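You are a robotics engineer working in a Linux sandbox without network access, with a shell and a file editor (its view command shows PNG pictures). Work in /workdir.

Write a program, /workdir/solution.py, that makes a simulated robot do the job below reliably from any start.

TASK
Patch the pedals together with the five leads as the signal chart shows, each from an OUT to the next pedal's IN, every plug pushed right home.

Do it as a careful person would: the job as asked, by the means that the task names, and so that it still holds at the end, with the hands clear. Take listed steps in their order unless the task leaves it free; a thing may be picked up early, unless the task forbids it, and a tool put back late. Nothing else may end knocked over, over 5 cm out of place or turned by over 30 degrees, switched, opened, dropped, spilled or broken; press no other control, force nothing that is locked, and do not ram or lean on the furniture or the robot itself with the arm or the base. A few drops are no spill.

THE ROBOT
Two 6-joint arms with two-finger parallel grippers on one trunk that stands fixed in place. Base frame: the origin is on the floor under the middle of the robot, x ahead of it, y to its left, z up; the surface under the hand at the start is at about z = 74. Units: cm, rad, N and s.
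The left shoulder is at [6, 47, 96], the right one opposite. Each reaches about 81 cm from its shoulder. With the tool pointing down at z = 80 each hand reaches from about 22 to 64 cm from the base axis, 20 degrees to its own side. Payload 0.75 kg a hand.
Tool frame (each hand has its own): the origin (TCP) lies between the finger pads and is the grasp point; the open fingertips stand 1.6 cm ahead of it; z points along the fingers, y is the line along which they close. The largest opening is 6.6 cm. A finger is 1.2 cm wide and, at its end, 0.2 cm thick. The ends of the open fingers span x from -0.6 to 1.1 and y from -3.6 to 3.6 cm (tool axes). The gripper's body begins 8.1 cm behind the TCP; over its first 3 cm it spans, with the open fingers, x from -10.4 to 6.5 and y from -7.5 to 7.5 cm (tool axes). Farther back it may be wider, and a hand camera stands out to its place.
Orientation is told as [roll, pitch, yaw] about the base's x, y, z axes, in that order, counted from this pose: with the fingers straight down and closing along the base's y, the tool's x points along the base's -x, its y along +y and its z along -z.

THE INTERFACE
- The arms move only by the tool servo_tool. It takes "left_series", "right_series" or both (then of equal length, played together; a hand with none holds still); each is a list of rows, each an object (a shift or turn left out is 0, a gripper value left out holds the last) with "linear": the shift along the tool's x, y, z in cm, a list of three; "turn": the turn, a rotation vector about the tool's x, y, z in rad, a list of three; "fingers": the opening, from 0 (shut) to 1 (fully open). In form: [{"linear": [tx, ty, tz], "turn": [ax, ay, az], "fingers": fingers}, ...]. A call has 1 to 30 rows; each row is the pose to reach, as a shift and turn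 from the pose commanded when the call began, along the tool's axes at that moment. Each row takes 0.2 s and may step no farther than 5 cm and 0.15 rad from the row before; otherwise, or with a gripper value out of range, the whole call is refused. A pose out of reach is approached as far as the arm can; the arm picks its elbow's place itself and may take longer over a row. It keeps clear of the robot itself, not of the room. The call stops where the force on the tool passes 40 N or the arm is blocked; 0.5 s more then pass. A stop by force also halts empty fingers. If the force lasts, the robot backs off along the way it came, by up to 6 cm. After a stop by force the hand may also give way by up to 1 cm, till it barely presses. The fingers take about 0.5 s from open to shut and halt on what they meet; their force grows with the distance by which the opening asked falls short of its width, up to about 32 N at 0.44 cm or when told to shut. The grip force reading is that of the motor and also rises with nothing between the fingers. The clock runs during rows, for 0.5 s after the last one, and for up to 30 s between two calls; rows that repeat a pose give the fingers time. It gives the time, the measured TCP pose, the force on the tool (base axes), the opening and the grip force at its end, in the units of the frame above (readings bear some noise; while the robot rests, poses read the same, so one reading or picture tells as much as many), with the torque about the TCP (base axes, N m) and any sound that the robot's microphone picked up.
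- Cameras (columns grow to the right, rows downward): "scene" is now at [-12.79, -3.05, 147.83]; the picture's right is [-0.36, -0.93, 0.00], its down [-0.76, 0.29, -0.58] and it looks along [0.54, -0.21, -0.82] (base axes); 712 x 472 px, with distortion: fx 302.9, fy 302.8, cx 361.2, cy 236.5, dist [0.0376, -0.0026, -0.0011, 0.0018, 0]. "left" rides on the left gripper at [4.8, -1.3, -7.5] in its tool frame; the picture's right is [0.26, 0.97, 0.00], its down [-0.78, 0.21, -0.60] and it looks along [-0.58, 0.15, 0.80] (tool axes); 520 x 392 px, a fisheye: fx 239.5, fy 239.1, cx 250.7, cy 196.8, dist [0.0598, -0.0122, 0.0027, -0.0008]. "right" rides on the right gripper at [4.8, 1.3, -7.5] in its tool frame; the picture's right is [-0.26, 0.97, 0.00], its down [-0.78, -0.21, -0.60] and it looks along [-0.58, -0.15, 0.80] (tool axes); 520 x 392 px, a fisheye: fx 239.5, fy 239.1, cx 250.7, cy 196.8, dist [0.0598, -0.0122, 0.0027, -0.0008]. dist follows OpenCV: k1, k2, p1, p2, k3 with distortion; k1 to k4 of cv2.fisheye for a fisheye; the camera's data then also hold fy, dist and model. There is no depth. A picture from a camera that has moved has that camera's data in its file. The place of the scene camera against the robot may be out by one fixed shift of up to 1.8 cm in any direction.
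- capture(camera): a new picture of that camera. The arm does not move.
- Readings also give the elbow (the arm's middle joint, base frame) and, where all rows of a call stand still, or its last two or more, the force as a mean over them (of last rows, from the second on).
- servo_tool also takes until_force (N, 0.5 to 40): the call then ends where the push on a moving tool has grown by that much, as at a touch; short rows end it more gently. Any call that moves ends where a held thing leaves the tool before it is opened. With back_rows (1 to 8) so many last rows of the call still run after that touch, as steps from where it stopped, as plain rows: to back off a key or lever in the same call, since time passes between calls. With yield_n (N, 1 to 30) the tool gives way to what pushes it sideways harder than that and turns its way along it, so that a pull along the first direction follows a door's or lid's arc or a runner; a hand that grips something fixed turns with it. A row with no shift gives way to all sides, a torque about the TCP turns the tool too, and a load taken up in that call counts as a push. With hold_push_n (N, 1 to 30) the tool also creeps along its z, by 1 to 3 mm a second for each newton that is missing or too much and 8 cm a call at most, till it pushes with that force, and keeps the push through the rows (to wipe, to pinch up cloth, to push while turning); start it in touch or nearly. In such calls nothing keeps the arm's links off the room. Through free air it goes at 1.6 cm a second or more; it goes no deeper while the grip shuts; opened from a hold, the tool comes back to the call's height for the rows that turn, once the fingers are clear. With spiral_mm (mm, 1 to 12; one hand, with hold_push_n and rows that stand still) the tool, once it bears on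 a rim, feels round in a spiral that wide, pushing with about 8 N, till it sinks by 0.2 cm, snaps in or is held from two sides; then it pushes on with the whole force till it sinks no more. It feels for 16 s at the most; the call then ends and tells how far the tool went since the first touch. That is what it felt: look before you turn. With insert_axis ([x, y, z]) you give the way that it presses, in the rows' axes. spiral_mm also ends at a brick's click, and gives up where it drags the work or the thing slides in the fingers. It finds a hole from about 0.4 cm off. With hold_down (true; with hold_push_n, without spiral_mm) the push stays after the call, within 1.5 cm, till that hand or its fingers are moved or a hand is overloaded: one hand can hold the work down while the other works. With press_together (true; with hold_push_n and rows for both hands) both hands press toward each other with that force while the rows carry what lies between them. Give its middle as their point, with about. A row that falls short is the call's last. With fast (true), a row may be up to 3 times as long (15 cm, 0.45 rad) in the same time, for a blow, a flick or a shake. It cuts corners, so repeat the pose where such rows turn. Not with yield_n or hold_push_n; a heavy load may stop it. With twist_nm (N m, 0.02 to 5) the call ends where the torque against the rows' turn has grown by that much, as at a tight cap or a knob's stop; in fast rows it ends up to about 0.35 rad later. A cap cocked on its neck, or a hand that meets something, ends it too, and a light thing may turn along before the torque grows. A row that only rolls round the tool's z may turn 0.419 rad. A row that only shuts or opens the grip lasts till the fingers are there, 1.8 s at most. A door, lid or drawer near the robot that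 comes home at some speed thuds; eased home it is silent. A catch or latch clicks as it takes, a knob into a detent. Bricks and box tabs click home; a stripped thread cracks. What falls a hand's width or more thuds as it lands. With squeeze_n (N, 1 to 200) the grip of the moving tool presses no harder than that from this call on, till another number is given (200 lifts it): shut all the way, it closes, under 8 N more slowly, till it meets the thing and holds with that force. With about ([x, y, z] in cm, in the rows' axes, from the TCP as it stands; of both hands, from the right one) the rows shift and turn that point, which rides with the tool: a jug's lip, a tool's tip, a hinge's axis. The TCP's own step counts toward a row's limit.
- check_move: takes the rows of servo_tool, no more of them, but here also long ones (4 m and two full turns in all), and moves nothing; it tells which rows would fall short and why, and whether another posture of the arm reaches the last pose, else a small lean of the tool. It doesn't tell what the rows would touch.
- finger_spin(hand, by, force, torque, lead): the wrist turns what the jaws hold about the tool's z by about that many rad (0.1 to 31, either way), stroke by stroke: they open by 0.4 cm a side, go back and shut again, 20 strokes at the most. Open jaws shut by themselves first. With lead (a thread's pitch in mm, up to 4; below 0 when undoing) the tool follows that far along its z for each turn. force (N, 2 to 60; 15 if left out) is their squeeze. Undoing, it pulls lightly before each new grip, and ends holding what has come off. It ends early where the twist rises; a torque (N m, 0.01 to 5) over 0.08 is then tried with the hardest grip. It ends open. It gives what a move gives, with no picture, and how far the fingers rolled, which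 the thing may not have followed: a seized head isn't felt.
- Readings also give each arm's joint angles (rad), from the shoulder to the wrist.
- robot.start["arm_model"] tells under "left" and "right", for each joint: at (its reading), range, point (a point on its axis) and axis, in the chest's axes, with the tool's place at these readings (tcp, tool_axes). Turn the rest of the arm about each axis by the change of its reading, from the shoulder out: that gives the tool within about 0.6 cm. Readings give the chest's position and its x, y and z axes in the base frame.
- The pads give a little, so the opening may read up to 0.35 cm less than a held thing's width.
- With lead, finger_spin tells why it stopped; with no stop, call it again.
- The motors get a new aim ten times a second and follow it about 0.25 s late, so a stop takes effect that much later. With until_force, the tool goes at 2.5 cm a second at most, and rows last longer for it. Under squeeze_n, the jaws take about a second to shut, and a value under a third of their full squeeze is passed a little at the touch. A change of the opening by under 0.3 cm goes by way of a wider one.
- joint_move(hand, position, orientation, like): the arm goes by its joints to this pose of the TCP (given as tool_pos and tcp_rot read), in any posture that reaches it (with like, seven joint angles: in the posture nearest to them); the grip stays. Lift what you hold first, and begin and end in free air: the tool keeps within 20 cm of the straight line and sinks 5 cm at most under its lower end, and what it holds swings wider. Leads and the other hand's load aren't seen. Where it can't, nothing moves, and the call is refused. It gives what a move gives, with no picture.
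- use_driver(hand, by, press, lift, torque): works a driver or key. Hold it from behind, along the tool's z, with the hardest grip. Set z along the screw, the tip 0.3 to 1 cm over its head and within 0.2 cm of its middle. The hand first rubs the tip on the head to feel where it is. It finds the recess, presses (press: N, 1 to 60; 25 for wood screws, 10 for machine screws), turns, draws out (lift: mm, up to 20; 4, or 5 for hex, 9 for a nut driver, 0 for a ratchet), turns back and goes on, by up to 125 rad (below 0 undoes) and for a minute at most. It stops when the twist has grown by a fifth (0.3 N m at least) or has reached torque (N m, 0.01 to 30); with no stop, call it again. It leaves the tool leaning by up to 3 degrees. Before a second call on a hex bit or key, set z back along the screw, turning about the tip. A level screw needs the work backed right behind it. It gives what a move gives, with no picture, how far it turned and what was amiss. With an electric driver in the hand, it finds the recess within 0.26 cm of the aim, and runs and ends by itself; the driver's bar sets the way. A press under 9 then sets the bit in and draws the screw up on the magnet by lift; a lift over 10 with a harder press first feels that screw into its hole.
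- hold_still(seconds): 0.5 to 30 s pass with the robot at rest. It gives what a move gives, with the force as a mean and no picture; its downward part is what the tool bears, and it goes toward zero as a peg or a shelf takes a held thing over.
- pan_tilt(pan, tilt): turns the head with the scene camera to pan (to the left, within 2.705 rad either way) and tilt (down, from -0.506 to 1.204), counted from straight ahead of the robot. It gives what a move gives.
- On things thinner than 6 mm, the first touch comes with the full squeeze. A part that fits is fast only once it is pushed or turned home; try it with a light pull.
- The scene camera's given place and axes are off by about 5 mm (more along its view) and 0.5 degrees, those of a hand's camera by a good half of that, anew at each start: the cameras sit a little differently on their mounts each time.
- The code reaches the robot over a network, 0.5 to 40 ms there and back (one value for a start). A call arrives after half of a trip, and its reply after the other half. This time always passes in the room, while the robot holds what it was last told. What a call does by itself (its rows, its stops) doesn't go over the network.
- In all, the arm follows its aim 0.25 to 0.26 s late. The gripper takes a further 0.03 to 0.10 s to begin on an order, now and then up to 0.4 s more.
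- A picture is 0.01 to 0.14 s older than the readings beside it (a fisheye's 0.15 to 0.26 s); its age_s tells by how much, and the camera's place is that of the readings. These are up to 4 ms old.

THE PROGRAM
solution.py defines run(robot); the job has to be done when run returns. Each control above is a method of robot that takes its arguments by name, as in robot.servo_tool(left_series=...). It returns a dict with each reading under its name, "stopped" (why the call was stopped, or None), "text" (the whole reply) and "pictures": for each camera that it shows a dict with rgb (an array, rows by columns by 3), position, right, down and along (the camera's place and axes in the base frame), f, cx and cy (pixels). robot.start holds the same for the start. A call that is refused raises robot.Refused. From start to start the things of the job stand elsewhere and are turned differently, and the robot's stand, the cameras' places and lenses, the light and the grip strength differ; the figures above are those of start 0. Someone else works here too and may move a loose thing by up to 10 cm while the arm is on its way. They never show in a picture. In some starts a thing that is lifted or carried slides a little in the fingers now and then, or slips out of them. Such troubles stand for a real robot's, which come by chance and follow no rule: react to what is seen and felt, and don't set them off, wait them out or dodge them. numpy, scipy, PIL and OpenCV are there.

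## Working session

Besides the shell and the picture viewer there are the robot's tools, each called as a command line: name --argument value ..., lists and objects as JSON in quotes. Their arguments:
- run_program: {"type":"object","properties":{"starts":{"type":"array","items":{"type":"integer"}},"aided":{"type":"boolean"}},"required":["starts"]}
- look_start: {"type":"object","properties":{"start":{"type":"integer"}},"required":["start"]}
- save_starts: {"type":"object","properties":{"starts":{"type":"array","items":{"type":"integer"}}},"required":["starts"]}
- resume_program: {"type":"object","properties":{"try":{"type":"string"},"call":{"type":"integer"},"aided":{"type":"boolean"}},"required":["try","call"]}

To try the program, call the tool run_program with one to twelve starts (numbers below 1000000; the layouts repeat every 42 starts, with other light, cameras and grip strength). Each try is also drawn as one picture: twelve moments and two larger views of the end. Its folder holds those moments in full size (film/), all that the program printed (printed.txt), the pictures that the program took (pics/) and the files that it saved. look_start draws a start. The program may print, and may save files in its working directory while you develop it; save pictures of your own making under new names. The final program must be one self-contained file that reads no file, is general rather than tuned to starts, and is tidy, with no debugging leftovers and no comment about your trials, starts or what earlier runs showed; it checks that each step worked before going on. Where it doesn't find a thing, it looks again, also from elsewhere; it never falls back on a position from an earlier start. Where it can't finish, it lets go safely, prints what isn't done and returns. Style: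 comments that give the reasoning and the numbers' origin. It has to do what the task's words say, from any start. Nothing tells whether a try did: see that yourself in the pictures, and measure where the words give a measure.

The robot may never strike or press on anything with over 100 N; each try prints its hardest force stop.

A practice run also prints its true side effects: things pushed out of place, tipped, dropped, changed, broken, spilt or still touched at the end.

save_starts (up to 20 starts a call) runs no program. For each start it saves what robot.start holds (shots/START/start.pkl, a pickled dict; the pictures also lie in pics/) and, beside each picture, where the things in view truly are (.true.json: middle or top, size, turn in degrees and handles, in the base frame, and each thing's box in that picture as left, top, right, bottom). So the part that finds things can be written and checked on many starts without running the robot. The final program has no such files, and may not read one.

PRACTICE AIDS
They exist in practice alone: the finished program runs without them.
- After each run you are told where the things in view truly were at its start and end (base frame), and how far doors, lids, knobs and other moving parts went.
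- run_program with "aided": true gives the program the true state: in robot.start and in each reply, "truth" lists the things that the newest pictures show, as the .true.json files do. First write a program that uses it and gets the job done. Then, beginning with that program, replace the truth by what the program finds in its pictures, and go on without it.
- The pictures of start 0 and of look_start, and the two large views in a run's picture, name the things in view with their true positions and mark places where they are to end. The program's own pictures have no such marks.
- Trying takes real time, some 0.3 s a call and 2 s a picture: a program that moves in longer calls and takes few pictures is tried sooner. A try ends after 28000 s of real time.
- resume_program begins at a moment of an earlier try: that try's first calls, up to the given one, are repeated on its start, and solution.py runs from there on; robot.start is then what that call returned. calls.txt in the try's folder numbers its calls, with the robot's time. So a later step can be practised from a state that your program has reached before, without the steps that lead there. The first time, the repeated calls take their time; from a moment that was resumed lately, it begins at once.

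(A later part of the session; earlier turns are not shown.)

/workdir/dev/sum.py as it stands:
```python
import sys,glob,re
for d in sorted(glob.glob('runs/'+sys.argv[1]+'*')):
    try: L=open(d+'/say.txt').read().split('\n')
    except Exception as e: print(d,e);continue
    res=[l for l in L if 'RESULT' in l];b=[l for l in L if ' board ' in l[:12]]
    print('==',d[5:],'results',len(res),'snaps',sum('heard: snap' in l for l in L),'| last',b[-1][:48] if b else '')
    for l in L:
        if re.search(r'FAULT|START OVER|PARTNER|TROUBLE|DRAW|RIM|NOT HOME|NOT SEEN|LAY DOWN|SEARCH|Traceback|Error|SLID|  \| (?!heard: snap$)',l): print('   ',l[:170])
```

run_program --starts '[398,379,382,386,389,393,396,397,403,409,415,417]'

```text
start 398: the program ran to its end; ended at 859 s after 546 calls; force stops 2, the hardest at 40 N; side effects: none; picture: runs/035_start398/film.png
truly, at the start (base frame, cm): red patch lead middle [30.4, 30.6, 74.3]; red plug middle [39.9, 38.1, 74.6], turned -64.0 degrees; red plug middle [42.2, 33.4, 74.6], turned -64.0 degrees; yellow patch lead middle [32.7, 21.3, 74.3]; yellow plug middle [44.4, 24.2, 74.6], turned -89.0 degrees; yellow plug middle [44.5, 19.0, 74.6], turned -88.0 degrees; blue patch lead middle [28.3, -0.4, 74.5]; blue plug middle [40.2, 2.7, 74.6], turned -87.0 degrees; blue plug middle [40.1, -2.0, 74.6], turned -85.0 degrees; white patch lead middle [34.2, -3.5, 74.7]; white plug middle [44.1, -8.3, 74.7], turned 72.0 degrees; white plug middle [42.6, -11.8, 74.7], turned 38.0 degrees; green patch lead middle [22.1, -20.7, 74.3]; green plug middle [33.8, -17.7, 74.6], turned -88.0 degrees; green plug middle [34.0, -22.9, 74.6], turned -88.0 degrees; pedalboard middle [57.0, 2.0, 78.5], turned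 -92.0 degrees
truly, at the end (base frame, cm): red patch lead middle [39.8, 16.3, 77.3]; red plug middle [51.1, 23.4, 78.6], turned -92.0 degrees; red plug middle [50.6, 8.6, 78.6], turned -92.0 degrees; yellow patch lead middle [39.5, 11.7, 77.1]; yellow plug middle [51.0, 17.8, 78.6], turned -91.0 degrees; yellow plug middle [50.6, 5.0, 78.6], turned -92.0 degrees; blue patch lead middle [39.8, 7.1, 76.5]; blue plug middle [50.9, 14.2, 78.6], turned -91.0 degrees; blue plug middle [50.4, -0.6, 78.6], turned -92.0 degrees; white patch lead middle [40.2, -11.5, 77.7]; white plug middle [50.3, -4.2, 78.6], turned 90.0 degrees; white plug middle [49.9, -19.0, 78.6], turned 88.0 degrees; green patch lead middle [38.8, -15.2, 77.0]; green plug middle [50.2, -9.8, 78.6], turned -92.0 degrees; green plug middle [49.8, -22.6, 78.6], turned -92.0 degrees; valve holder middle [41.5, -80.4, 75.3], turned -90.0 degrees
All five leads are patched, and every plug was seen right home.
0 troubles

start 379: the program ran to its end; ended at 817 s after 536 calls; force stops 1, the hardest at 40 N; side effects: none; picture: runs/035_start379/film.png
truly, at the start (base frame, cm): red patch lead middle [20.5, 34.0, 74.3]; red plug middle [31.3, 39.6, 74.6], turned -75.0 degrees; red plug middle [32.6, 34.6, 74.6], turned -75.0 degrees; yellow patch lead middle [25.0, 24.5, 74.3]; yellow plug middle [37.1, 24.1, 74.6], turned -104.0 degrees; yellow plug middle [35.8, 19.1, 74.6], turned -104.0 degrees; blue patch lead middle [22.2, 3.2, 74.5]; blue plug middle [31.7, 10.6, 74.6], turned -64.0 degrees; blue plug middle [33.9, 5.9, 74.6], turned -64.0 degrees; white patch lead middle [19.9, 0.4, 74.4]; white plug middle [31.9, 0.9, 74.6], turned -98.0 degrees; white plug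 middle [31.1, -4.3, 74.6], turned -101.0 degrees; green patch lead middle [24.8, -20.2, 74.3]; green plug middle [33.6, -11.9, 74.6], turned -59.0 degrees; green plug middle [36.3, -16.4, 74.6], turned -59.0 degrees; pedalboard middle [49.6, 11.5, 78.5], turned -92.0 degrees
truly, at the end (base frame, cm): red patch lead middle [32.6, 26.0, 77.1]; red plug middle [44.0, 32.9, 78.6], turned -92.0 degrees; red plug middle [43.4, 18.2, 78.6], turned -92.0 degrees; yellow patch lead middle [32.4, 21.3, 76.5]; yellow plug middle [43.7, 27.3, 78.6], turned -92.0 degrees; yellow plug middle [43.2, 14.6, 78.6], turned -93.0 degrees; blue patch lead middle [32.3, 17.0, 76.8]; blue plug middle [43.6, 23.7, 78.6], turned -92.0 degrees; blue plug middle [43.0, 9.0, 78.6], turned -93.0 degrees; white patch lead middle [31.7, -1.5, 76.4]; white plug middle [42.9, 5.4, 78.6], turned -92.0 degrees; white plug middle [42.3, -9.4, 78.6], turned -93.0 degrees; green patch lead middle [31.1, -6.0, 77.1]; green plug middle [42.6, -0.2, 78.6], turned -92.0 degrees; green plug middle [42.1, -13.0, 78.6], turned -93.0 degrees; valve holder middle [36.5, -75.4, 75.3], turned -90.0 degrees
All five leads are patched, and every plug was seen right home.
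0 troubles

start 382: the program ran to its end; ended at 793 s after 514 calls; force stops 4, the hardest at 40 N; side effects: none; picture: runs/035_start382/film.png
truly, at the start (base frame, cm): red patch lead middle [25.2, 16.1, 74.3]; red plug middle [36.4, 20.6, 74.6], turned -80.0 degrees; red plug middle [37.3, 15.5, 74.6], turned -80.0 degrees; yellow patch lead middle [21.7, 7.9, 74.3]; yellow plug middle [33.2, 11.6, 74.6], turned -85.0 degrees; yellow plug middle [33.6, 6.4, 74.6], turned -85.0 degrees; blue patch lead middle [23.4, -9.4, 74.4]; blue plug middle [33.1, -3.6, 74.6], turned -78.0 degrees; blue plug middle [36.0, -8.1, 74.6], turned -73.0 degrees; white patch lead middle [22.1, -12.7, 74.5]; white plug middle [33.5, -16.2, 74.7], turned -120.0 degrees; white plug middle [31.4, -20.3, 74.6], turned -118.0 degrees; green patch lead middle [33.5, -41.9, 74.3]; green plug middle [42.8, -34.3, 74.6], turned -63.0 degrees; green plug middle [45.2, -38.9, 74.6], turned -63.0 degrees; pedalboard middle [50.9, -1.3, 78.5], turned -91.0 degrees
truly, at the end (base frame, cm): red patch lead middle [33.5, 12.5, 77.0]; red plug middle [44.7, 19.9, 78.6], turned -90.0 degrees; red plug middle [44.5, 5.2, 78.6], turned -91.0 degrees; yellow patch lead middle [33.5, 7.8, 76.4]; yellow plug middle [44.6, 14.3, 78.6], turned -90.0 degrees; yellow plug middle [44.5, 1.6, 78.6], turned -91.0 degrees; blue patch lead middle [33.5, 3.5, 76.9]; blue plug middle [44.6, 10.7, 78.6], turned -90.0 degrees; blue plug middle [44.4, -4.0, 78.6], turned -91.0 degrees; white patch lead middle [33.4, -14.9, 76.7]; white plug middle [44.4, -7.7, 78.6], turned -90.0 degrees; white plug middle [44.2, -22.4, 78.6], turned -91.0 degrees; green patch lead middle [33.0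, -19.5, 77.1]; green plug middle [44.3, -13.3, 78.6], turned -90.0 degrees; green plug middle [44.2, -26.0, 78.6], turned -91.0 degrees; scrap tray middle [31.5, 75.3, 75.5], turned -90.0 degrees
All five leads are patched, and every plug was seen right home.
0 troubles

start 386: the program ran to its end; ended at 782 s after 505 calls; force stops 10, the hardest at 40 N; side effects: none; picture: runs/035_start386/film.png
truly, at the start (base frame, cm): red patch lead middle [47.6, 38.7, 74.3]; red plug middle [58.3, 44.3, 74.6], turned -75.0 degrees; red plug middle [59.6, 39.3, 74.6], turned -75.0 degrees; yellow patch lead middle [35.5, 25.6, 74.3]; yellow plug middle [47.3, 23.1, 74.6], turned -114.0 degrees; yellow plug middle [45.1, 18.4, 74.6], turned -114.0 degrees; blue patch lead middle [31.4, 12.2, 74.3]; blue plug middle [43.4, 10.6, 74.6], turned -110.0 degrees; blue plug middle [41.6, 5.7, 74.6], turned -110.0 degrees; white patch lead middle [35.5, -11.7, 74.3]; white plug middle [46.2, -6.1, 74.6], turned -75.0 degrees; white plug middle [47.6, -11.1, 74.6], turned -74.0 degrees; green patch lead middle [33.0, -26.7, 74.3]; green plug middle [42.0, -18.7, 74.6], turned -61.0 degrees; green plug middle [44.6, -23.3, 74.6], turned -60.0 degrees; pedalboard middle [60.1, 4.3, 78.5], turned -88.0 degrees
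truly, at the end (base frame, cm): red patch lead middle [42.1, 17.4, 77.2]; red plug middle [52.9, 25.3, 78.6], turned -88.0 degrees; red plug middle [53.4, 10.5, 78.6], turned -88.0 degrees; yellow patch lead middle [42.0, 12.9, 77.1]; yellow plug middle [53.1, 19.7, 78.6], turned -88.0 degrees; yellow plug middle [53.5, 6.9, 78.6], turned -88.0 degrees; blue patch lead middle [42.4, 8.1, 77.0]; blue plug middle [53.2, 16.1, 78.6], turned -88.0 degrees; blue plug middle [53.7, 1.3, 78.6], turned -89.0 degrees; white patch lead middle [43.0, -9.9, 77.1]; white plug middle [53.8, -2.3, 78.6], turned -87.0 degrees; white plug middle [54.3, -17.1, 78.6], turned -88.0 degrees; green patch lead middle [43.0, -14.5, 77.1]; green plug middle [54.0, -7.9, 78.6], turned -88.0 degrees; green plug middle [54.5, -20.7, 78.6], turned -88.0 degrees; valve holder middle [46.5, -75.4, 75.3], turned -90.0 degrees
All five leads are patched, and every plug was seen right home.
0 troubles

start 389: the program ran to its end; ended at 830 s after 523 calls; force stops 1, the hardest at 40 N; side effects: none; picture: runs/035_start389/film.png
truly, at the start (base frame, cm): red patch lead middle [19.0, 45.3, 74.3]; red plug middle [30.7, 42.3, 74.6], turned -117.0 degrees; red plug middle [28.4, 37.6, 74.6], turned -117.0 degrees; yellow patch lead middle [18.5, 25.8, 74.3]; yellow plug middle [30.3, 28.0, 74.6], turned -92.0 degrees; yellow plug middle [30.2, 22.8, 74.6], turned -92.0 degrees; blue patch lead middle [23.4, 10.3, 74.3]; blue plug middle [34.5, 15.0, 74.6], turned -80.0 degrees; blue plug middle [35.6, 10.0, 74.6], turned -78.0 degrees; white patch lead middle [21.0, 7.9, 74.5]; white plug middle [32.4, 3.6, 74.6], turned -124.0 degrees; white plug middle [29.1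, -1.0, 74.6], turned -122.0 degrees; green patch lead middle [22.7, -7.7, 74.3]; green plug middle [34.0, -12.0, 74.6], turned -123.0 degrees; green plug middle [31.1, -16.4, 74.6], turned -123.0 degrees; pedalboard middle [51.3, 17.8, 78.5], turned -93.0 degrees
truly, at the end (base frame, cm): red patch lead middle [34.8, 32.6, 77.1]; red plug middle [46.3, 39.3, 78.6], turned -93.0 degrees; red plug middle [45.3, 24.5, 78.6], turned -93.0 degrees; yellow patch lead middle [34.6, 28.0, 76.5]; yellow plug middle [46.0, 33.7, 78.6], turned -93.0 degrees; yellow plug middle [45.2, 20.9, 78.6], turned -94.0 degrees; blue patch lead middle [34.4, 23.4, 76.7]; blue plug middle [45.8, 30.1, 78.6], turned -93.0 degrees; blue plug middle [44.9, 15.4, 78.6], turned -94.0 degrees; white patch lead middle [33.4, 5.0, 76.7]; white plug middle [44.7, 11.7, 78.6], turned -93.0 degrees; white plug middle [43.9, -3.0, 78.6], turned -94.0 degrees; green patch lead middle [32.8, 0.4, 77.2]; green plug middle [44.4, 6.1, 78.6], turned -93.0 degrees; green plug middle [43.7, -6.6, 78.6], turned -94.0 degrees; valve holder middle [36.5, -70.4, 75.3], turned -90.0 degrees
All five leads are patched, and every plug was seen right home.
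1 troubles

start 393: the program ran to its end; ended at 764 s after 486 calls; force stops 0; side effects: none; picture: runs/035_start393/film.png
truly, at the start (base frame, cm): red patch lead middle [31.9, 40.9, 74.3]; red plug middle [43.4, 37.2, 74.6], turned -120.0 degrees; red plug middle [40.8, 32.7, 74.6], turned -120.0 degrees; yellow patch lead middle [30.3, 18.4, 74.3]; yellow plug middle [41.2, 23.6, 74.6], turned -77.0 degrees; yellow plug middle [42.4, 18.5, 74.6], turned -77.0 degrees; blue patch lead middle [28.7, 6.6, 74.3]; blue plug middle [39.5, 12.2, 74.6], turned -75.0 degrees; blue plug middle [40.8, 7.1, 74.6], turned -75.0 degrees; white patch lead middle [29.1, -17.8, 74.3]; white plug middle [37.5, -9.2, 74.6], turned -57.0 degrees; white plug middle [40.4, -13.5, 74.6], turned -56.0 degrees; green patch lead middle [44.1, -29.4, 74.3]; green plug middle [56.1, -28.1, 74.6], turned -96.0 degrees; green plug middle [55.6, -33.3, 74.6], turned -96.0 degrees; pedalboard middle [56.6, 9.3, 78.5], turned -89.0 degrees
truly, at the end (base frame, cm): red patch lead middle [39.8, 18.2, 77.4]; red plug middle [50.1, 12.0, 78.6], turned -90.0 degrees; red plug middle [49.9, 24.7, 78.6], turned -88.0 degrees; yellow patch lead middle [39.0, 22.9, 76.5]; yellow plug middle [49.8, 30.3, 78.6], turned -89.0 degrees; yellow plug middle [50.0, 15.6, 78.6], turned -89.0 degrees; blue patch lead middle [38.9, 13.7, 77.2]; blue plug middle [49.9, 21.1, 78.6], turned -89.0 degrees; blue plug middle [50.2, 6.4, 78.6], turned -89.0 degrees; white patch lead middle [39.3, -4.7, 77.2]; white plug middle [50.2, 2.7, 78.6], turned -89.0 degrees; white plug middle [50.5, -12.0, 78.6], turned -89.0 degrees; green patch lead middle [39.1, -9.3, 77.1]; green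 plug middle [50.3, -2.8, 78.6], turned -89.0 degrees; green plug middle [50.5, -15.6, 78.6], turned -89.0 degrees
All five leads are patched, and every plug was seen right home.
0 troubles

start 396: the program ran to its end; ended at 752 s after 494 calls; force stops 2, the hardest at 40 N; side effects: none; picture: runs/035_start396/film.png
truly, at the start (base frame, cm): red patch lead middle [44.7, 43.1, 74.3]; red plug middle [56.7, 41.9, 74.6], turned -108.0 degrees; red plug middle [55.1, 37.0, 74.6], turned -108.0 degrees; yellow patch lead middle [33.8, 31.1, 74.3]; yellow plug middle [45.3, 27.3, 74.6], turned -121.0 degrees; yellow plug middle [42.6, 22.8, 74.6], turned -121.0 degrees; blue patch lead middle [32.7, 10.0, 74.3]; blue plug middle [44.8, 8.6, 74.6], turned -109.0 degrees; blue plug middle [43.1, 3.7, 74.6], turned -109.0 degrees; white patch lead middle [27.2, -12.0, 74.3]; white plug middle [39.2, -10.7, 74.6], turned -96.0 degrees; white plug middle [38.7, -15.9, 74.6], turned -96.0 degrees; green patch lead middle [30.8, -30.7, 74.3]; green plug middle [41.7, -25.5, 74.6], turned -77.0 degrees; green plug middle [42.9, -30.6, 74.6], turned -77.0 degrees; pedalboard middle [56.9, 0.6, 78.5], turned -90.0 degrees
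truly, at the end (base frame, cm): red patch lead middle [39.4, 14.4, 77.1]; red plug middle [50.5, 21.8, 78.6], turned -90.0 degrees; red plug middle [50.5, 7.0, 78.6], turned -90.0 degrees; yellow patch lead middle [39.2, 9.8, 77.1]; yellow plug middle [50.5, 16.2, 78.6], turned -90.0 degrees; yellow plug middle [50.5, 3.4, 78.6], turned -91.0 degrees; blue patch lead middle [39.4, 5.3, 77.0]; blue plug middle [50.5, 12.6, 78.6], turned -90.0 degrees; blue plug middle [50.4, -2.2, 78.6], turned -91.0 degrees; white patch lead middle [39.4, -13.3, 77.0]; white plug middle [50.4, -5.8, 78.6], turned -90.0 degrees; white plug middle [50.4, -20.6, 78.6], turned -91.0 degrees; green patch lead middle [39.1, -17.7, 77.2]; green plug middle [50.4, -11.4, 78.6], turned -90.0 degrees; green plug middle [50.4, -24.2, 78.6], turned -90.0 degrees
All five leads are patched, and every plug was seen right home.
0 troubles

start 397: the program ran to its end; ended at 765 s after 491 calls; force stops 10, the hardest at 40 N; side effects: none; picture: runs/035_start397/film.png
truly, at the start (base frame, cm): red patch lead middle [44.6, 36.0, 74.3]; red plug middle [56.6, 37.8, 74.6], turned -94.0 degrees; red plug middle [56.2, 32.6, 74.6], turned -94.0 degrees; yellow patch lead middle [34.2, 20.7, 74.3]; yellow plug middle [45.9, 23.5, 74.6], turned -89.0 degrees; yellow plug middle [46.0, 18.3, 74.6], turned -89.0 degrees; blue patch lead middle [33.2, -5.1, 74.3]; blue plug middle [42.4, 2.7, 74.6], turned -62.0 degrees; blue plug middle [44.9, -1.9, 74.6], turned -62.0 degrees; white patch lead middle [33.7, -13.4, 74.3]; white plug middle [44.8, -8.7, 74.6], turned -79.0 degrees; white plug middle [45.7, -13.8, 74.6], turned -79.0 degrees; green patch lead middle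 [32.2, -30.1, 74.3]; green plug middle [42.2, -23.4, 74.6], turned -68.0 degrees; green plug middle [44.1, -28.2, 74.6], turned -68.0 degrees; pedalboard middle [58.9, 0.3, 78.5], turned -89.0 degrees
truly, at the end (base frame, cm): red patch lead middle [41.0, 13.5, 77.1]; red plug middle [52.0, 21.3, 78.6], turned -88.0 degrees; red plug middle [52.3, 6.5, 78.6], turned -89.0 degrees; yellow patch lead middle [40.9, 9.0, 77.1]; yellow plug middle [52.1, 15.7, 78.6], turned -88.0 degrees; yellow plug middle [52.4, 2.9, 78.6], turned -89.0 degrees; blue patch lead middle [41.2, 4.5, 77.1]; blue plug middle [52.1, 12.1, 78.6], turned -88.0 degrees; blue plug middle [52.5, -2.6, 78.6], turned -89.0 degrees; white patch lead middle [41.6, -13.9, 77.1]; white plug middle [52.6, -6.3, 78.6], turned -88.0 degrees; white plug middle [52.8, -21.0, 78.6], turned -89.0 degrees; green patch lead middle [41.6, -18.4, 77.2]; green plug middle [52.7, -11.9, 78.6], turned -89.0 degrees; green plug middle [53.0, -24.6, 78.6], turned -89.0 degrees
All five leads are patched, and every plug was seen right home.
0 troubles

start 403: the program ran to its end; ended at 867 s after 534 calls; force stops 9, the hardest at 40 N; side effects: none; picture: runs/035_start403/film.png
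truly, at the start (base frame, cm): red patch lead middle [21.2, 9.9, 74.4]; red plug middle [32.9, 13.5, 74.6], turned -86.0 degrees; red plug middle [33.1, 8.1, 74.7], turned -85.0 degrees; yellow patch lead middle [30.4, 7.2, 74.3]; yellow plug middle [42.1, 10.1, 74.6], turned -89.0 degrees; yellow plug middle [42.2, 4.9, 74.6], turned -89.0 degrees; blue patch lead middle [28.4, -10.8, 74.5]; blue plug middle [37.9, -3.2, 74.6], turned -62.0 degrees; blue plug middle [40.1, -7.7, 74.7], turned -63.0 degrees; white patch lead middle [28.7, -14.4, 74.5]; white plug middle [41.4, -15.3, 74.6], turned -105.0 degrees; white plug middle [38.6, -20.4, 74.6], turned -104.0 degrees; green patch lead middle [21.2, -34.1, 74.3]; green plug middle [32.3, -29.4, 74.6], turned -79.0 degrees; green plug middle [33.3, -34.5, 74.6], turned -79.0 degrees; pedalboard middle [54.7, -1.9, 78.5], turned -88.0 degrees
truly, at the end (base frame, cm): red patch lead middle [36.9, 11.2, 76.5]; red plug middle [47.6, 19.0, 78.6], turned -88.0 degrees; red plug middle [48.0, 4.3, 78.6], turned -88.0 degrees; yellow patch lead middle [36.9, 6.8, 76.7]; yellow plug middle [47.7, 13.5, 78.6], turned -88.0 degrees; yellow plug middle [48.2, 0.7, 78.6], turned -88.0 degrees; blue patch lead middle [37.0, 2.3, 77.1]; blue plug middle [47.9, 9.9, 78.6], turned -88.0 degrees; blue plug middle [48.4, -4.9, 78.6], turned -88.0 degrees; white patch lead middle [37.9, -21.0, 76.4]; white plug middle [48.6, -14.1, 78.6], turned -88.0 degrees; white plug middle [49.2, -26.9, 78.6], turned -88.0 degrees; green patch lead middle [38.6, -16.2, 78.1]; green plug middle [49.0, -23.3, 78.6], turned -89.0 degrees; green plug middle [48.5, -8.5, 78.6], turned -87.0 degrees; scrap tray middle [36.5, 75.3, 75.5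], turned -90.0 degrees
All five leads are patched, and every plug was seen right home.
0 troubles

start 409: the program ran to its end; ended at 837 s after 515 calls; force stops 3, the hardest at 40 N; side effects: none; picture: runs/035_start409/film.png
truly, at the start (base frame, cm): red patch lead middle [35.8, 49.8, 74.3]; red plug middle [47.8, 47.9, 74.6], turned -111.0 degrees; red plug middle [45.9, 43.1, 74.6], turned -111.0 degrees; yellow patch lead middle [32.6, 16.8, 74.3]; yellow plug middle [40.5, 25.9, 74.6], turned -53.0 degrees; yellow plug middle [43.6, 21.8, 74.6], turned -53.0 degrees; blue patch lead middle [31.7, 9.8, 74.7]; blue plug middle [43.3, 13.6, 74.6], turned -90.0 degrees; blue plug middle [43.3, 8.4, 74.6], turned -89.0 degrees; white patch lead middle [25.0, 1.4, 74.3]; white plug middle [34.8, 8.4, 74.6], turned -67.0 degrees; white plug middle [36.9, 3.6, 74.6], turned -67.0 degrees; green patch lead middle [29.2, -9.8, 74.3]; green plug middle [40.5, -14.0, 74.6], turned -123.0 degrees; green plug middle [37.7, -18.4, 74.6], turned -122.0 degrees; pedalboard middle [56.2, 11.1, 78.5], turned -91.0 degrees
truly, at the end (base frame, cm): red patch lead middle [38.9, 25.1, 76.8]; red plug middle [50.0, 32.4, 78.6], turned -91.0 degrees; red plug middle [49.8, 17.6, 78.6], turned -91.0 degrees; yellow patch lead middle [38.8, 20.6, 76.6]; yellow plug middle [49.9, 26.8, 78.6], turned -90.0 degrees; yellow plug middle [49.8, 14.0, 78.6], turned -91.0 degrees; blue patch lead middle [38.3, -7.6, 77.0]; blue plug middle [49.6, -0.8, 78.6], turned -91.0 degrees; blue plug middle [49.4, -13.6, 78.6], turned -91.0 degrees; white patch lead middle [38.7, 16.0, 77.2]; white plug middle [49.9, 23.2, 78.6], turned -91.0 degrees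; white plug middle [49.7, 8.4, 78.6], turned -91.0 degrees; green patch lead middle [38.6, -2.4, 76.9]; green plug middle [49.6, 4.8, 78.6], turned -90.0 degrees; green plug middle [49.4, -10.0, 78.6], turned -91.0 degrees; valve holder middle [41.5, -70.4, 75.3], turned -90.0 degrees
All five leads are patched, and every plug was seen right home.
0 troubles

start 415: the program ran to its end; ended at 745 s after 481 calls; force stops 0; side effects: none; picture: runs/035_start415/film.png
truly, at the start (base frame, cm): red patch lead middle [41.1, 40.9, 74.3]; red plug middle [53.2, 40.6, 74.6], turned -104.0 degrees; red plug middle [52.0, 35.5, 74.6], turned -104.0 degrees; yellow patch lead middle [26.1, 16.7, 74.3]; yellow plug middle [38.1, 17.9, 74.6], turned -97.0 degrees; yellow plug middle [37.5, 12.8, 74.6], turned -97.0 degrees; blue patch lead middle [27.9, 3.9, 74.3]; blue plug middle [40.0, 4.5, 74.6], turned -100.0 degrees; blue plug middle [39.1, -0.7, 74.6], turned -100.0 degrees; white patch lead middle [30.5, -5.8, 74.3]; white plug middle [42.4, -7.9, 74.6], turned -112.0 degrees; white plug middle [40.4, -12.7, 74.6], turned -112.0 degrees; green patch lead middle [30.7, -23.3, 74.3]; green plug middle [42.6, -21.6, 74.6], turned -94.0 degrees; green plug middle [42.2, -26.8, 74.6], turned -94.0 degrees; pedalboard middle [54.3, 1.5, 78.5], turned -90.0 degrees
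truly, at the end (base frame, cm): red patch lead middle [37.7, 10.6, 77.4]; red plug middle [47.8, 4.3, 78.6], turned -90.0 degrees; red plug middle [47.8, 17.1, 78.6], turned -89.0 degrees; yellow patch lead middle [36.9, 15.3, 76.5]; yellow plug middle [47.8, 22.7, 78.6], turned -89.0 degrees; yellow plug middle [47.8, 7.9, 78.6], turned -90.0 degrees; blue patch lead middle [36.7, 6.1, 77.2]; blue plug middle [47.8, 13.5, 78.6], turned -89.0 degrees; blue plug middle [47.9, -1.3, 78.6], turned -90.0 degrees; white patch lead middle [37.2, -11.6, 76.3]; white plug middle [47.9, -4.9, 78.6], turned -90.0 degrees; white plug middle [47.9, -19.7, 78.6], turned -90.0 degrees; green patch lead middle [36.6, -16.9, 77.1]; green plug middle [47.9, -10.5, 78.6], turned -90.0 degrees; green plug middle [47.9, -23.3, 78.6], turned -90.0 degrees; valve holder middle [41.5, -80.4, 75.3], turned -90.0 degrees
All five leads are patched, and every plug was seen right home.
0 troubles

start 417: the program ran to its end; ended at 794 s after 498 calls; force stops 7, the hardest at 40 N; side effects: none; picture: runs/035_start417/film.png
truly, at the start (base frame, cm): red patch lead middle [20.3, 33.3, 74.3]; red plug middle [32.3, 31.8, 74.6], turned -110.0 degrees; red plug middle [30.6, 26.9, 74.6], turned -110.0 degrees; yellow patch lead middle [31.0, 11.9, 74.3]; yellow plug middle [42.2, 16.3, 74.6], turned -81.0 degrees; yellow plug middle [43.0, 11.2, 74.6], turned -81.0 degrees; blue patch lead middle [32.0, -2.4, 74.5]; blue plug middle [41.3, 5.4, 74.6], turned -63.0 degrees; blue plug middle [43.7, 0.8, 74.6], turned -62.0 degrees; white patch lead middle [27.7, -6.5, 74.4]; white plug middle [39.7, -5.9, 74.6], turned -100.0 degrees; white plug middle [38.9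, -11.1, 74.6], turned -100.0 degrees; green patch lead middle [32.8, -28.8, 74.3]; green plug middle [41.9, -20.9, 74.6], turned -61.0 degrees; green plug middle [44.4, -25.5, 74.6], turned -61.0 degrees; pedalboard middle [56.3, 5.9, 78.5], turned -90.0 degrees
truly, at the end (base frame, cm): red patch lead middle [38.7, 19.5, 77.2]; red plug middle [49.8, 27.0, 78.6], turned -89.0 degrees; red plug middle [49.8, 12.3, 78.6], turned -90.0 degrees; yellow patch lead middle [38.7, 15.0, 76.6]; yellow plug middle [49.8, 21.4, 78.6], turned -89.0 degrees; yellow plug middle [49.9, 8.7, 78.6], turned -90.0 degrees; blue patch lead middle [38.8, 10.6, 76.7]; blue plug middle [49.8, 17.8, 78.6], turned -89.0 degrees; blue plug middle [49.8, 3.1, 78.6], turned -90.0 degrees; white patch lead middle [39.1, -8.1, 76.6]; white plug middle [49.9, -0.5, 78.6], turned -89.0 degrees; white plug middle [50.0, -15.3, 78.6], turned -90.0 degrees; green patch lead middle [38.7, -12.4, 77.2]; green plug middle [50.0, -6.1, 78.6], turned -89.0 degrees; green plug middle [50.0, -18.9, 78.6], turned -90.0 degrees
All five leads are patched, and every plug was seen right home.
0 troubles
```

```bash
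cd /workdir && python3 dev/sum.py 035 | grep -v "SEARCH\|stopped in" | cut -c1-150; diff -r src dev/src_v8 && echo "src = v8"; cat dev/final.sh
```

```text
== 035_start379 results 10 snaps 10 | last 514 board 0.95 [ 0.02  0.    0.   -0.  ] None
    116 RIM
    129 RIM
== 035_start382 results 10 snaps 10 | last 492 board 0.94 [ 0.02  0.03  0.   -0.  ] None
    112 RIM
== 035_start386 results 10 snaps 10 | last 483 board 0.94 [0.01 0.   0.   0.  ] None
    392 PARTNER red [59.38 38.52 74.65  0.28] [58.32 43.42 74.65  0.25] None
== 035_start389 results 10 snaps 10 | last 501 board 0.93 [ 0.27  0.03  0.   -0.01] None
    84 DRAW OUT 2.0 4.053261843402836 0.0
    97 LAY DOWN white [29.86 -0.24 74.65 -0.87]
    100 TROUBLE the white plug lay awkwardly
== 035_start393 results 10 snaps 10 | last 464 board 0.95 [ 0.04 -0.    0.   -0.  ] None
    217   in hand -0.08 nod -0.08 score 0.67 SLID
    219   in hand 0.05 nod 0.05 score 0.76 SLID
== 035_start396 results 10 snaps 10 | last 472 board 0.95 [ 0.03  0.01  0.   -0.  ] None
    225   in hand 0.00 nod -0.05 score 0.74 SLID
== 035_start397 results 10 snaps 10 | last 469 board 0.94 [ 0.01 -0.    0.   -0.  ] None
    89   in hand 0.05 nod 0.07 score 0.70 SLID
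== 035_start398 results 10 snaps 10 | last 524 board 0.94 [ 0.01 -0.02  0.   -0.  ] None
    112 RIM
    168   in hand -0.08 nod -0.05 score 0.58 SLID
    439 RIM
    450 RIM
== 035_start403 results 10 snaps 10 | last 512 board 0.95 [ 0.12 -0.01  0.    0.  ] None
    131 PARTNER yellow [45.12 10.8  74.65  0.1 ] [46.58  5.06 74.65  0.1 ] None
    234 PARTNER yellow [45.03 10.8  74.65  0.1 ] [46.56  5.06 74.65  0.11] None
    324 PARTNER yellow [45.05 10.79 74.65  0.1 ] [46.56  5.04 74.65  0.1 ] None
    349   in hand -0.23 nod 0.08 score 0.74 SLID
== 035_start409 results 10 snaps 10 | last 493 board 0.94 [ 0.08  0.03  0.   -0.  ] None
== 035_start415 results 10 snaps 10 | last 459 board 0.94 [ 0.02  0.01  0.   -0.  ] None
== 035_start417 results 10 snaps 10 | last 476 board 0.94 [0.05 0.   0.   0.  ] None
src = v8
cd /workdir && cat src/*.py | grep -v '#D$' > ${1:-solution.py}
```

```bash
cd /workdir && cat src/b_vision.py | sed -n 1,300p
```

```text
# ---------------------------------------------------------------- pictures and template matching

def tint(rgb):
    """Red against green, blue against yellow, and brightness, all as logarithms.

    Light then only adds a constant. Brightness gets less weight, as shadows and glare upset it, and
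    the 8 levels added keep the grain of dark pixels down.
    """
    r, g, b = np.moveaxis(np.log(np.asarray(rgb, np.float32) + 8), -1, 0)
    return np.stack([r - g, b - (r + g) / 2, .2 * (r + g + b)], -1)


class View:
    """A picture with its camera's pose. The fourth channel is 1 where the room can be seen."""

    def __init__(self, picture):
        self.lens = picture
        self.eye = np.array(picture['position'], float)
        self.axes = np.array([picture['right'], picture['down'], picture['along']], float).T
        rows, columns = np.indices(picture['rgb'].shape[:2])
        lit = np.hypot(columns - picture['cx'], rows - picture['cy']) < 1.17 * picture['f']  # a fisheye's circle
        self.image = np.dstack([tint(picture['rgb']), lit | (picture['model'] != 'fisheye')]).astype(np.float32)

    def project(self, points, eye=None, axes=None):
        eye, axes = (self.eye, self.axes) if eye is None else (eye, axes)
        x, y, z = np.moveaxis((points - eye) @ axes, -1, 0)
        k = self.lens['dist']
        if self.lens['model'] == 'fisheye':
            radius = np.hypot(x, y) + 1e-9
            angle = np.arctan2(radius, z)
            a2 = angle * angle
            scale = angle * (1 + a2 * (k[0] + a2 * (k[1] + a2 * (k[2] + a2 * k[3])))) / radius
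            x, y = x * scale, y * scale
        else:
            x, y = x / np.maximum(z, 1), y / np.maximum(z, 1)
            r2 = x * x + y * y
            scale = 1 + r2 * (k[0] + r2 * (k[1] + r2 * k[4]))
            x, y = (x * scale + 2 * k[2] * x * y + k[3] * (r2 + 2 * x * x),
                    y * scale + 2 * k[3] * x * y + k[2] * (r2 + 2 * y * y))
        return np.stack([x * self.lens['f'] + self.lens['cx'], y * self.lens['fy'] + self.lens['cy']], -1)

    def sample(self, points):
        """The picture at a two-dimensional array of points of the room."""
        return cv2.remap(self.image, self.project(points).astype(np.float32), None, cv2.INTER_LINEAR)

    def silhouette(self, corners):
        """The pixels that the convex body with these corners covers. Its edges bend in the picture."""
        share = np.linspace(0, 1, 6)[:, None, None, None]
        edges = (share * corners[:, None] + (1 - share) * corners[None]).reshape(-1, 3)
        # The lens model would fold what lies behind the camera back into the picture.
        edges = edges[(edges - self.eye) @ self.axes[:, 2] > .05 * np.linalg.norm(edges - self.eye, axis=1)]
        covered = np.zeros(self.image.shape[:2], np.uint8)
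        if len(edges):
            cv2.fillConvexPoly(covered, cv2.convexHull(np.rint(8 * self.project(edges)).astype(np.int32)), 1, shift=3)
        return covered

    def hide(self, corners):
        self.image[self.silhouette(corners) > 0, 3] = 0

    def hide_long(self, corners):
        """Hide a box that is long from left to right slice by slice, as its outline is not convex in a fisheye."""
        ends = corners[np.argsort(corners[:, 1])].reshape(2, -1, 3)
        faces = np.linspace(*(end[np.lexsort(end.T[::2])] for end in ends), 13)
        for near, far in zip(faces, faces[1:]):
            self.hide(np.vstack([near, far]))


def likeness(seen, template):
    """Correlation (at most 1) of each row of samples with the template, over what can be seen.

    The floors under the variances make faint or mostly hidden matches score low. A thing in plain sight
    scores 0.7 or more and a chance likeness about 0.4, so the bars for a match are set between the two.
    """
    w = seen[..., 3] / len(template)
    share = w.sum(1, keepdims=True) + 1e-6
    weighted = seen[..., :3] * w[..., None]
    sum_seen, sum_template = weighted.sum(1), w @ template
    both = weighted.reshape(len(w), -1) @ template.ravel() - (sum_seen * sum_template / share).sum(1)
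    spread = np.einsum('mnc,mnc->m', weighted, seen[..., :3]) - (sum_seen ** 2 / share).sum(1)
    own = w @ (template ** 2).sum(1) - (sum_template ** 2 / share).sum(1)
    return both / np.sqrt((spread + .004) * (own + .1 * template.var(0).sum()))


def climb(score, starts, steps, halvings=3):
    """The best of some starting poses, bettered by a pattern search: (pose, its score)."""
    starts = np.atleast_2d(starts)
    values = np.concatenate([score(part) for part in np.array_split(starts, len(starts) // 500 + 1)])
    best, value = starts[values.argmax()], values.max()
    pattern = grid(*[(0, -step, step) if step else (0,) for step in steps])
    for _ in range(4 * halvings):
        values = score(best + pattern)
        best, value = best + pattern[values.argmax()], values.max()
        if values.argmax() == 0:
            pattern, halvings = pattern / 2, halvings - 1
            if not halvings:
                break
    return best, float(value)


def laid(poses, points):
    """Points given as (ahead, left, up), put down at each of the poses (x, y, z, heading)."""
    poses = np.atleast_2d(poses)
    frames = np.stack([ahead(poses[:, 3]), leftward(poses[:, 3]), np.tile(UP, (len(poses), 1))], 1)
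    return poses[:, None, :3] + points @ frames


def cells(low, high, step):
    """Where to draw a template from low to high: three times as finely as it is sampled."""
    count = 3 * int(round((high - low) / step))
    return low + (np.arange(count) + .5) * (high - low) / count


def thinned(drawn):
    return drawn[1::3, 1::3].reshape(-1, drawn.shape[-1]).astype(np.float32)


def as_seen(drawn, pixel):
    """The tints of a drawing as a camera gives them: it blurs colour more than brightness.

    pixel is the size of one of the camera's pixels in cells of the drawing.
    """
    tints = tint(cv2.GaussianBlur(drawn, None, max(.7 * pixel, 1), borderType=cv2.BORDER_REPLICATE))
    tints[..., :2] = cv2.GaussianBlur(tints, None, 1.2 * pixel, borderType=cv2.BORDER_REPLICATE)[..., :2]
    return thinned(tints)


def paint_map(tints, paint, ground):
    """How much each pixel is of this paint rather than of the ground, from 0 to 1."""
    wanted, seen = tint(paint) - tint(WOOD), tints[..., :3] - ground
    weights = np.array([1, 1, 1.5 if np.hypot(*tint(paint)[:2]) < .25 else .1], np.float32)
    wanted, seen = wanted * weights, seen * weights
    along = seen @ wanted / (wanted @ wanted)
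    aside = np.linalg.norm(seen - along[..., None] * wanted, axis=-1) / np.linalg.norm(wanted)
    return np.clip(1.8 * along - 2 * aside, 0, 1)


# ---------------------------------------------------------------- plugs

def plug_template(eye, pose, lead, step):
    """Sample points on the level plane through a plug's axis, and the tints that the eye sees there.

    Its parts are shaft, collar, barrel, boot and cable: (from, to, radius, paint). A pixel spans about 1/270 rad.
    """
    parts = ((.5, TIP, .32, METAL), (-.1, .5, PLUG_RADIUS, METAL), (-3.5, -.1, PLUG_RADIUS, LEADS[lead]),
             (-4.5, -3.5, .42, RUBBER), (-7, -4.5, .23, LEADS[lead]))
    along, aside = np.meshgrid(cells(-5.8, 4.8, step), cells(-1.25, 1.25, step))
    offset = eye - pose[:3]
    eye_along, eye_aside = offset @ ahead(pose[3]), offset @ leftward(pose[3])
    drawn = np.tile(np.float32(WOOD), along.shape + (1,))
    for height in span(-.6, .6, .1):
        at = along + (eye_along - along) * height / offset[2]
        radius = np.hypot(aside + (eye_aside - aside) * height / offset[2], height)
        for back, front, limit, paint in parts:
            drawn[(at > back) & (at <= front) & (radius < limit)] = paint
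    return thinned(np.dstack([along, aside, 0 * along])), as_seen(drawn, 3 * np.linalg.norm(offset) / 270 / step)


def only_lead(view, lead, points):
    """A copy of the view in which other paint counts as hidden. Most of the points must show bare table.

    What belongs to the lead has the hue of its paint, of grey or of the table, or a mix of two of them.
    """
    table = view.sample(points[None])[0]
    table = table[table[:, 3] >= table[:, 3].max(), :2]
    hue = view.image[..., :2] - np.median(table, 0)
    grey, own = (tint(METAL) - tint(WOOD))[:2], 1.5 * (tint(LEADS[lead]) - tint(WOOD))[:2]
    foreign = np.inf
    for start, way in [(0, grey)] + [(0, own), (grey, own - grey)] * (lead != 'white'):
        nearest = start + np.clip((hue - start) @ way / (way @ way), 0, 1)[..., None] * way
        foreign = np.minimum(foreign, np.linalg.norm(hue - nearest, axis=-1))
    result = copy.copy(view)
    result.image = np.dstack([view.image[..., :3], view.image[..., 3] * np.clip(2 - foreign / .15, 0, 1)])
    return result


def behind(pose):
    """Points of the table behind a plug, where a hand's camera sees it past the fingers."""
    return laid(np.r_[pose[:2], TABLE_Z, pose[3]], grid(span(-9, 0, .5), span(-6, 6, .5), [0]))[0]


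def plug_scorer(view, points, template):
    """A function that scores the poses of a plug. It loses much by a hidden barrel, a little by a hidden shaft."""
    along, aside = points[:, 0], np.abs(points[:, 1])
    barrel, shaft = (np.abs(along + 1.8) < 1.5) & (aside < .5), (np.abs(along - 2) < 1.5) & (aside < .35)

    def score(poses):
        seen = view.sample(laid(poses, points))
        shown = np.minimum(1.6 * seen[:, barrel, 3].mean(1), 1) ** .5 * (.8 + .2 * seen[:, shaft, 3].mean(1))
        return shown * likeness(seen, template)

    return score


def match_plug(view, lead, pose, reach, swing, step, fine):
    """The plug of this lead within reach and swing of the pose: (pose, score)."""
    shifts = span(-reach, reach, .4)
    starts = pose + grid(shifts, shifts, [0], span(-swing, swing, .15))
    pose, _ = climb(plug_scorer(view, *plug_template(view.eye, pose, lead, step)), starts, (.2, .2, 0, .06), 2)
    return climb(plug_scorer(view, *plug_template(view.eye, pose, lead, fine)), pose, (.1, .1, 0, .03))


def rival_score(view, pose):
    """How well a coloured plug fits where a white one seems to lie. Metal and glare can pass for white."""
    back = np.r_[pose[:3] - 1.6 * ahead(pose[3]), pose[3]]
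    rivals = [match_plug(only_lead(view, lead, behind(pose)), lead, back, 1.6, 0, .3, .2)
              for lead in LEADS if lead != 'white']
    return max(score * (abs((rival - pose)[:3] @ leftward(pose[3])) < .6) for rival, score in rivals)


def match_bent(view, pose, looks, starts, steps):
    """A plug off the table, near a level pose: ((ahead, left, swing, nod), score).

    It swings and nods about the place where it is gripped. looks are (points, tints), matched together.
    """
    def score(changes):
        shift, bend = np.insert(changes[:, None, :2], 2, 0, -1), np.insert(changes[:, None, 2:], 0, 0, -1)
        return np.mean([likeness(view.sample(laid(pose, points + shift + (points[:, :1] - GRIP) * bend)), tints)
                        for points, tints in looks], 0)

    return climb(score, starts, steps)


def plug_corners(pose, front=TIP):
    """Two boxes, around a plug's barrel and around its shaft."""
    return [laid(pose, grid(ends, (-half, half), (-half, half)))[0]
            for ends, half in (((-4.5, .5), .62), ((.5, front), .33))]


def find_plugs(view, lead, low, high):
    """Likely plugs of a lead on the table between two corners, best first, as (pose, score)."""
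    step = .25
    x, y = np.meshgrid(span(low[0], high[0], step), span(low[1], high[1], step))
    table = np.dstack([x, y, np.full(x.shape, TABLE_Z + PLUG_RADIUS)])
    seen, view = view.sample(table), only_lead(view, lead, table[::6, ::6].reshape(-1, 3))
    # The table's own tint varies with the light, so it is taken from the 8 cm around each place.
    levels = np.clip((seen[::2, ::2, :3] - tint(WOOD)) * 80 + 128, 0, 255).astype(np.uint8)
    ground = cv2.resize((cv2.medianBlur(levels, 17) - np.float32(128)) / 80 + tint(WOOD), x.shape[::-1])
    paint = paint_map(seen, LEADS[lead], ground) * seen[..., 3]
    blobs = cv2.GaussianBlur(paint, None, 2.5) - cv2.GaussianBlur(paint, None, 8)
    found = []
    for _ in range(16 if lead == 'white' else 6):  # the metal of all ten plugs passes for white
        peak = np.unravel_index(blobs.argmax(), blobs.shape)
        if blobs[peak] < .08:
            break
        blobs[np.hypot(x - x[peak], y - y[peak]) < 1.8] = 0
        # The blob is the barrel, whose middle lies 1.8 behind the plug's.
        headings = span(-np.pi, np.pi, .17)[1:]
        barrel = np.array([x[peak], y[peak], TABLE_Z + PLUG_RADIUS])
        from_above = plug_template(barrel + np.linalg.norm(view.eye - barrel) * UP, np.r_[barrel, 0], lead, .35)
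        starts = np.vstack([np.c_[barrel + a * ahead(headings) + b * leftward(headings), headings]
                            for a, b in grid(span(.4, 3.2, .7), (-.35, 0, .35))])
        pose, _ = climb(plug_scorer(view, *from_above), starts, (.2, .2, 0, .08), 1)
        # Shaft and cable look alike from afar, so try it the other way round as well.
        reverse = np.r_[pose[:3] - 3.2 * ahead(pose[3]), wrapped(pose[3] + np.pi)]
        found += [match_plug(view, lead, pose, 0, 0, .3, .2), match_plug(view, lead, reverse, .4, 0, .3, .2)]
    found.sort(key=lambda match: -match[1])
    kept = []
    for pose, score in found:
        barrel = pose[:3] - 1.8 * ahead(pose[3])
        if all(np.linalg.norm(barrel - other[:3] + 1.8 * ahead(other[3])) > 1.3 for other, _ in kept):
            kept.append((pose, score))
    return kept


def crossings(view, leads, spot):
    """Where two leads' cables lie across each other around a spot of the table: [(upper, lower, point)]."""
    step = .1
    x, y = np.meshgrid(spot[0] + span(-12, 12, step), spot[1] + span(-12, 12, step))
    seen = view.sample(np.dstack([x, y, np.full(x.shape, TABLE_Z + .4)]))
    ground = np.median(seen[seen[..., 3] > 0, :3], 0)
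    lit = seen[..., 3] * (seen[..., 2] > ground[2] - .05)  # black rubber has a bluish tint
    owner = np.argmax([np.full(x.shape, .5)] + [paint_map(seen, LEADS[lead], ground) * lit for lead in leads], 0)
    paints = [cv2.GaussianBlur(np.float32(owner == k), None, 1.2) for k in (1, 2)]

    def both_ways(paint, angle, length):
        shift = np.rint(length / step * ahead(angle)[1::-1]).astype(int)
        return np.minimum(np.roll(paint, shift, (0, 1)), np.roll(paint, -shift, (0, 1)))

    # The upper cable runs through the point, and the lower one shows on both sides, at an angle to it.
    angles, scores = span(0, np.pi, .1)[1:], []
    for above, below in (paints, paints[::-1]):
        through = [np.minimum(above, both_ways(above, angle, .8)) for angle in angles]
        broken = np.array([np.maximum(both_ways(below, angle, .8), both_ways(below, angle, 1.3)) for angle in angles])
        scores.append(np.max([np.minimum(through[k], broken[np.abs(np.sin(angles - angle)) > .35].max(0))
                              for k, angle in enumerate(angles)], 0) - below)
    scores, found = np.array(scores), []
    while scores.max() > .5:
        upper, *peak = np.unravel_index(scores.argmax(), scores.shape)
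        point = np.array([x[tuple(peak)], y[tuple(peak)]])
        found.append((leads[upper], leads[1 - upper], point))
        distance = np.hypot(x - point[0], y - point[1])
        scores[upper, distance < 2] = scores[1 - upper, distance < 1] = 0
    return found


def free_grip(view, pose, failed):
    """Where along a plug's barrel, and how wide open, the fingertips come down on the least of other leads."""
    along, aside = np.meshgrid(span(-5, 1, .1), span(-3, 3, .1))
    points = np.dstack([along, aside, 0 * along])
```

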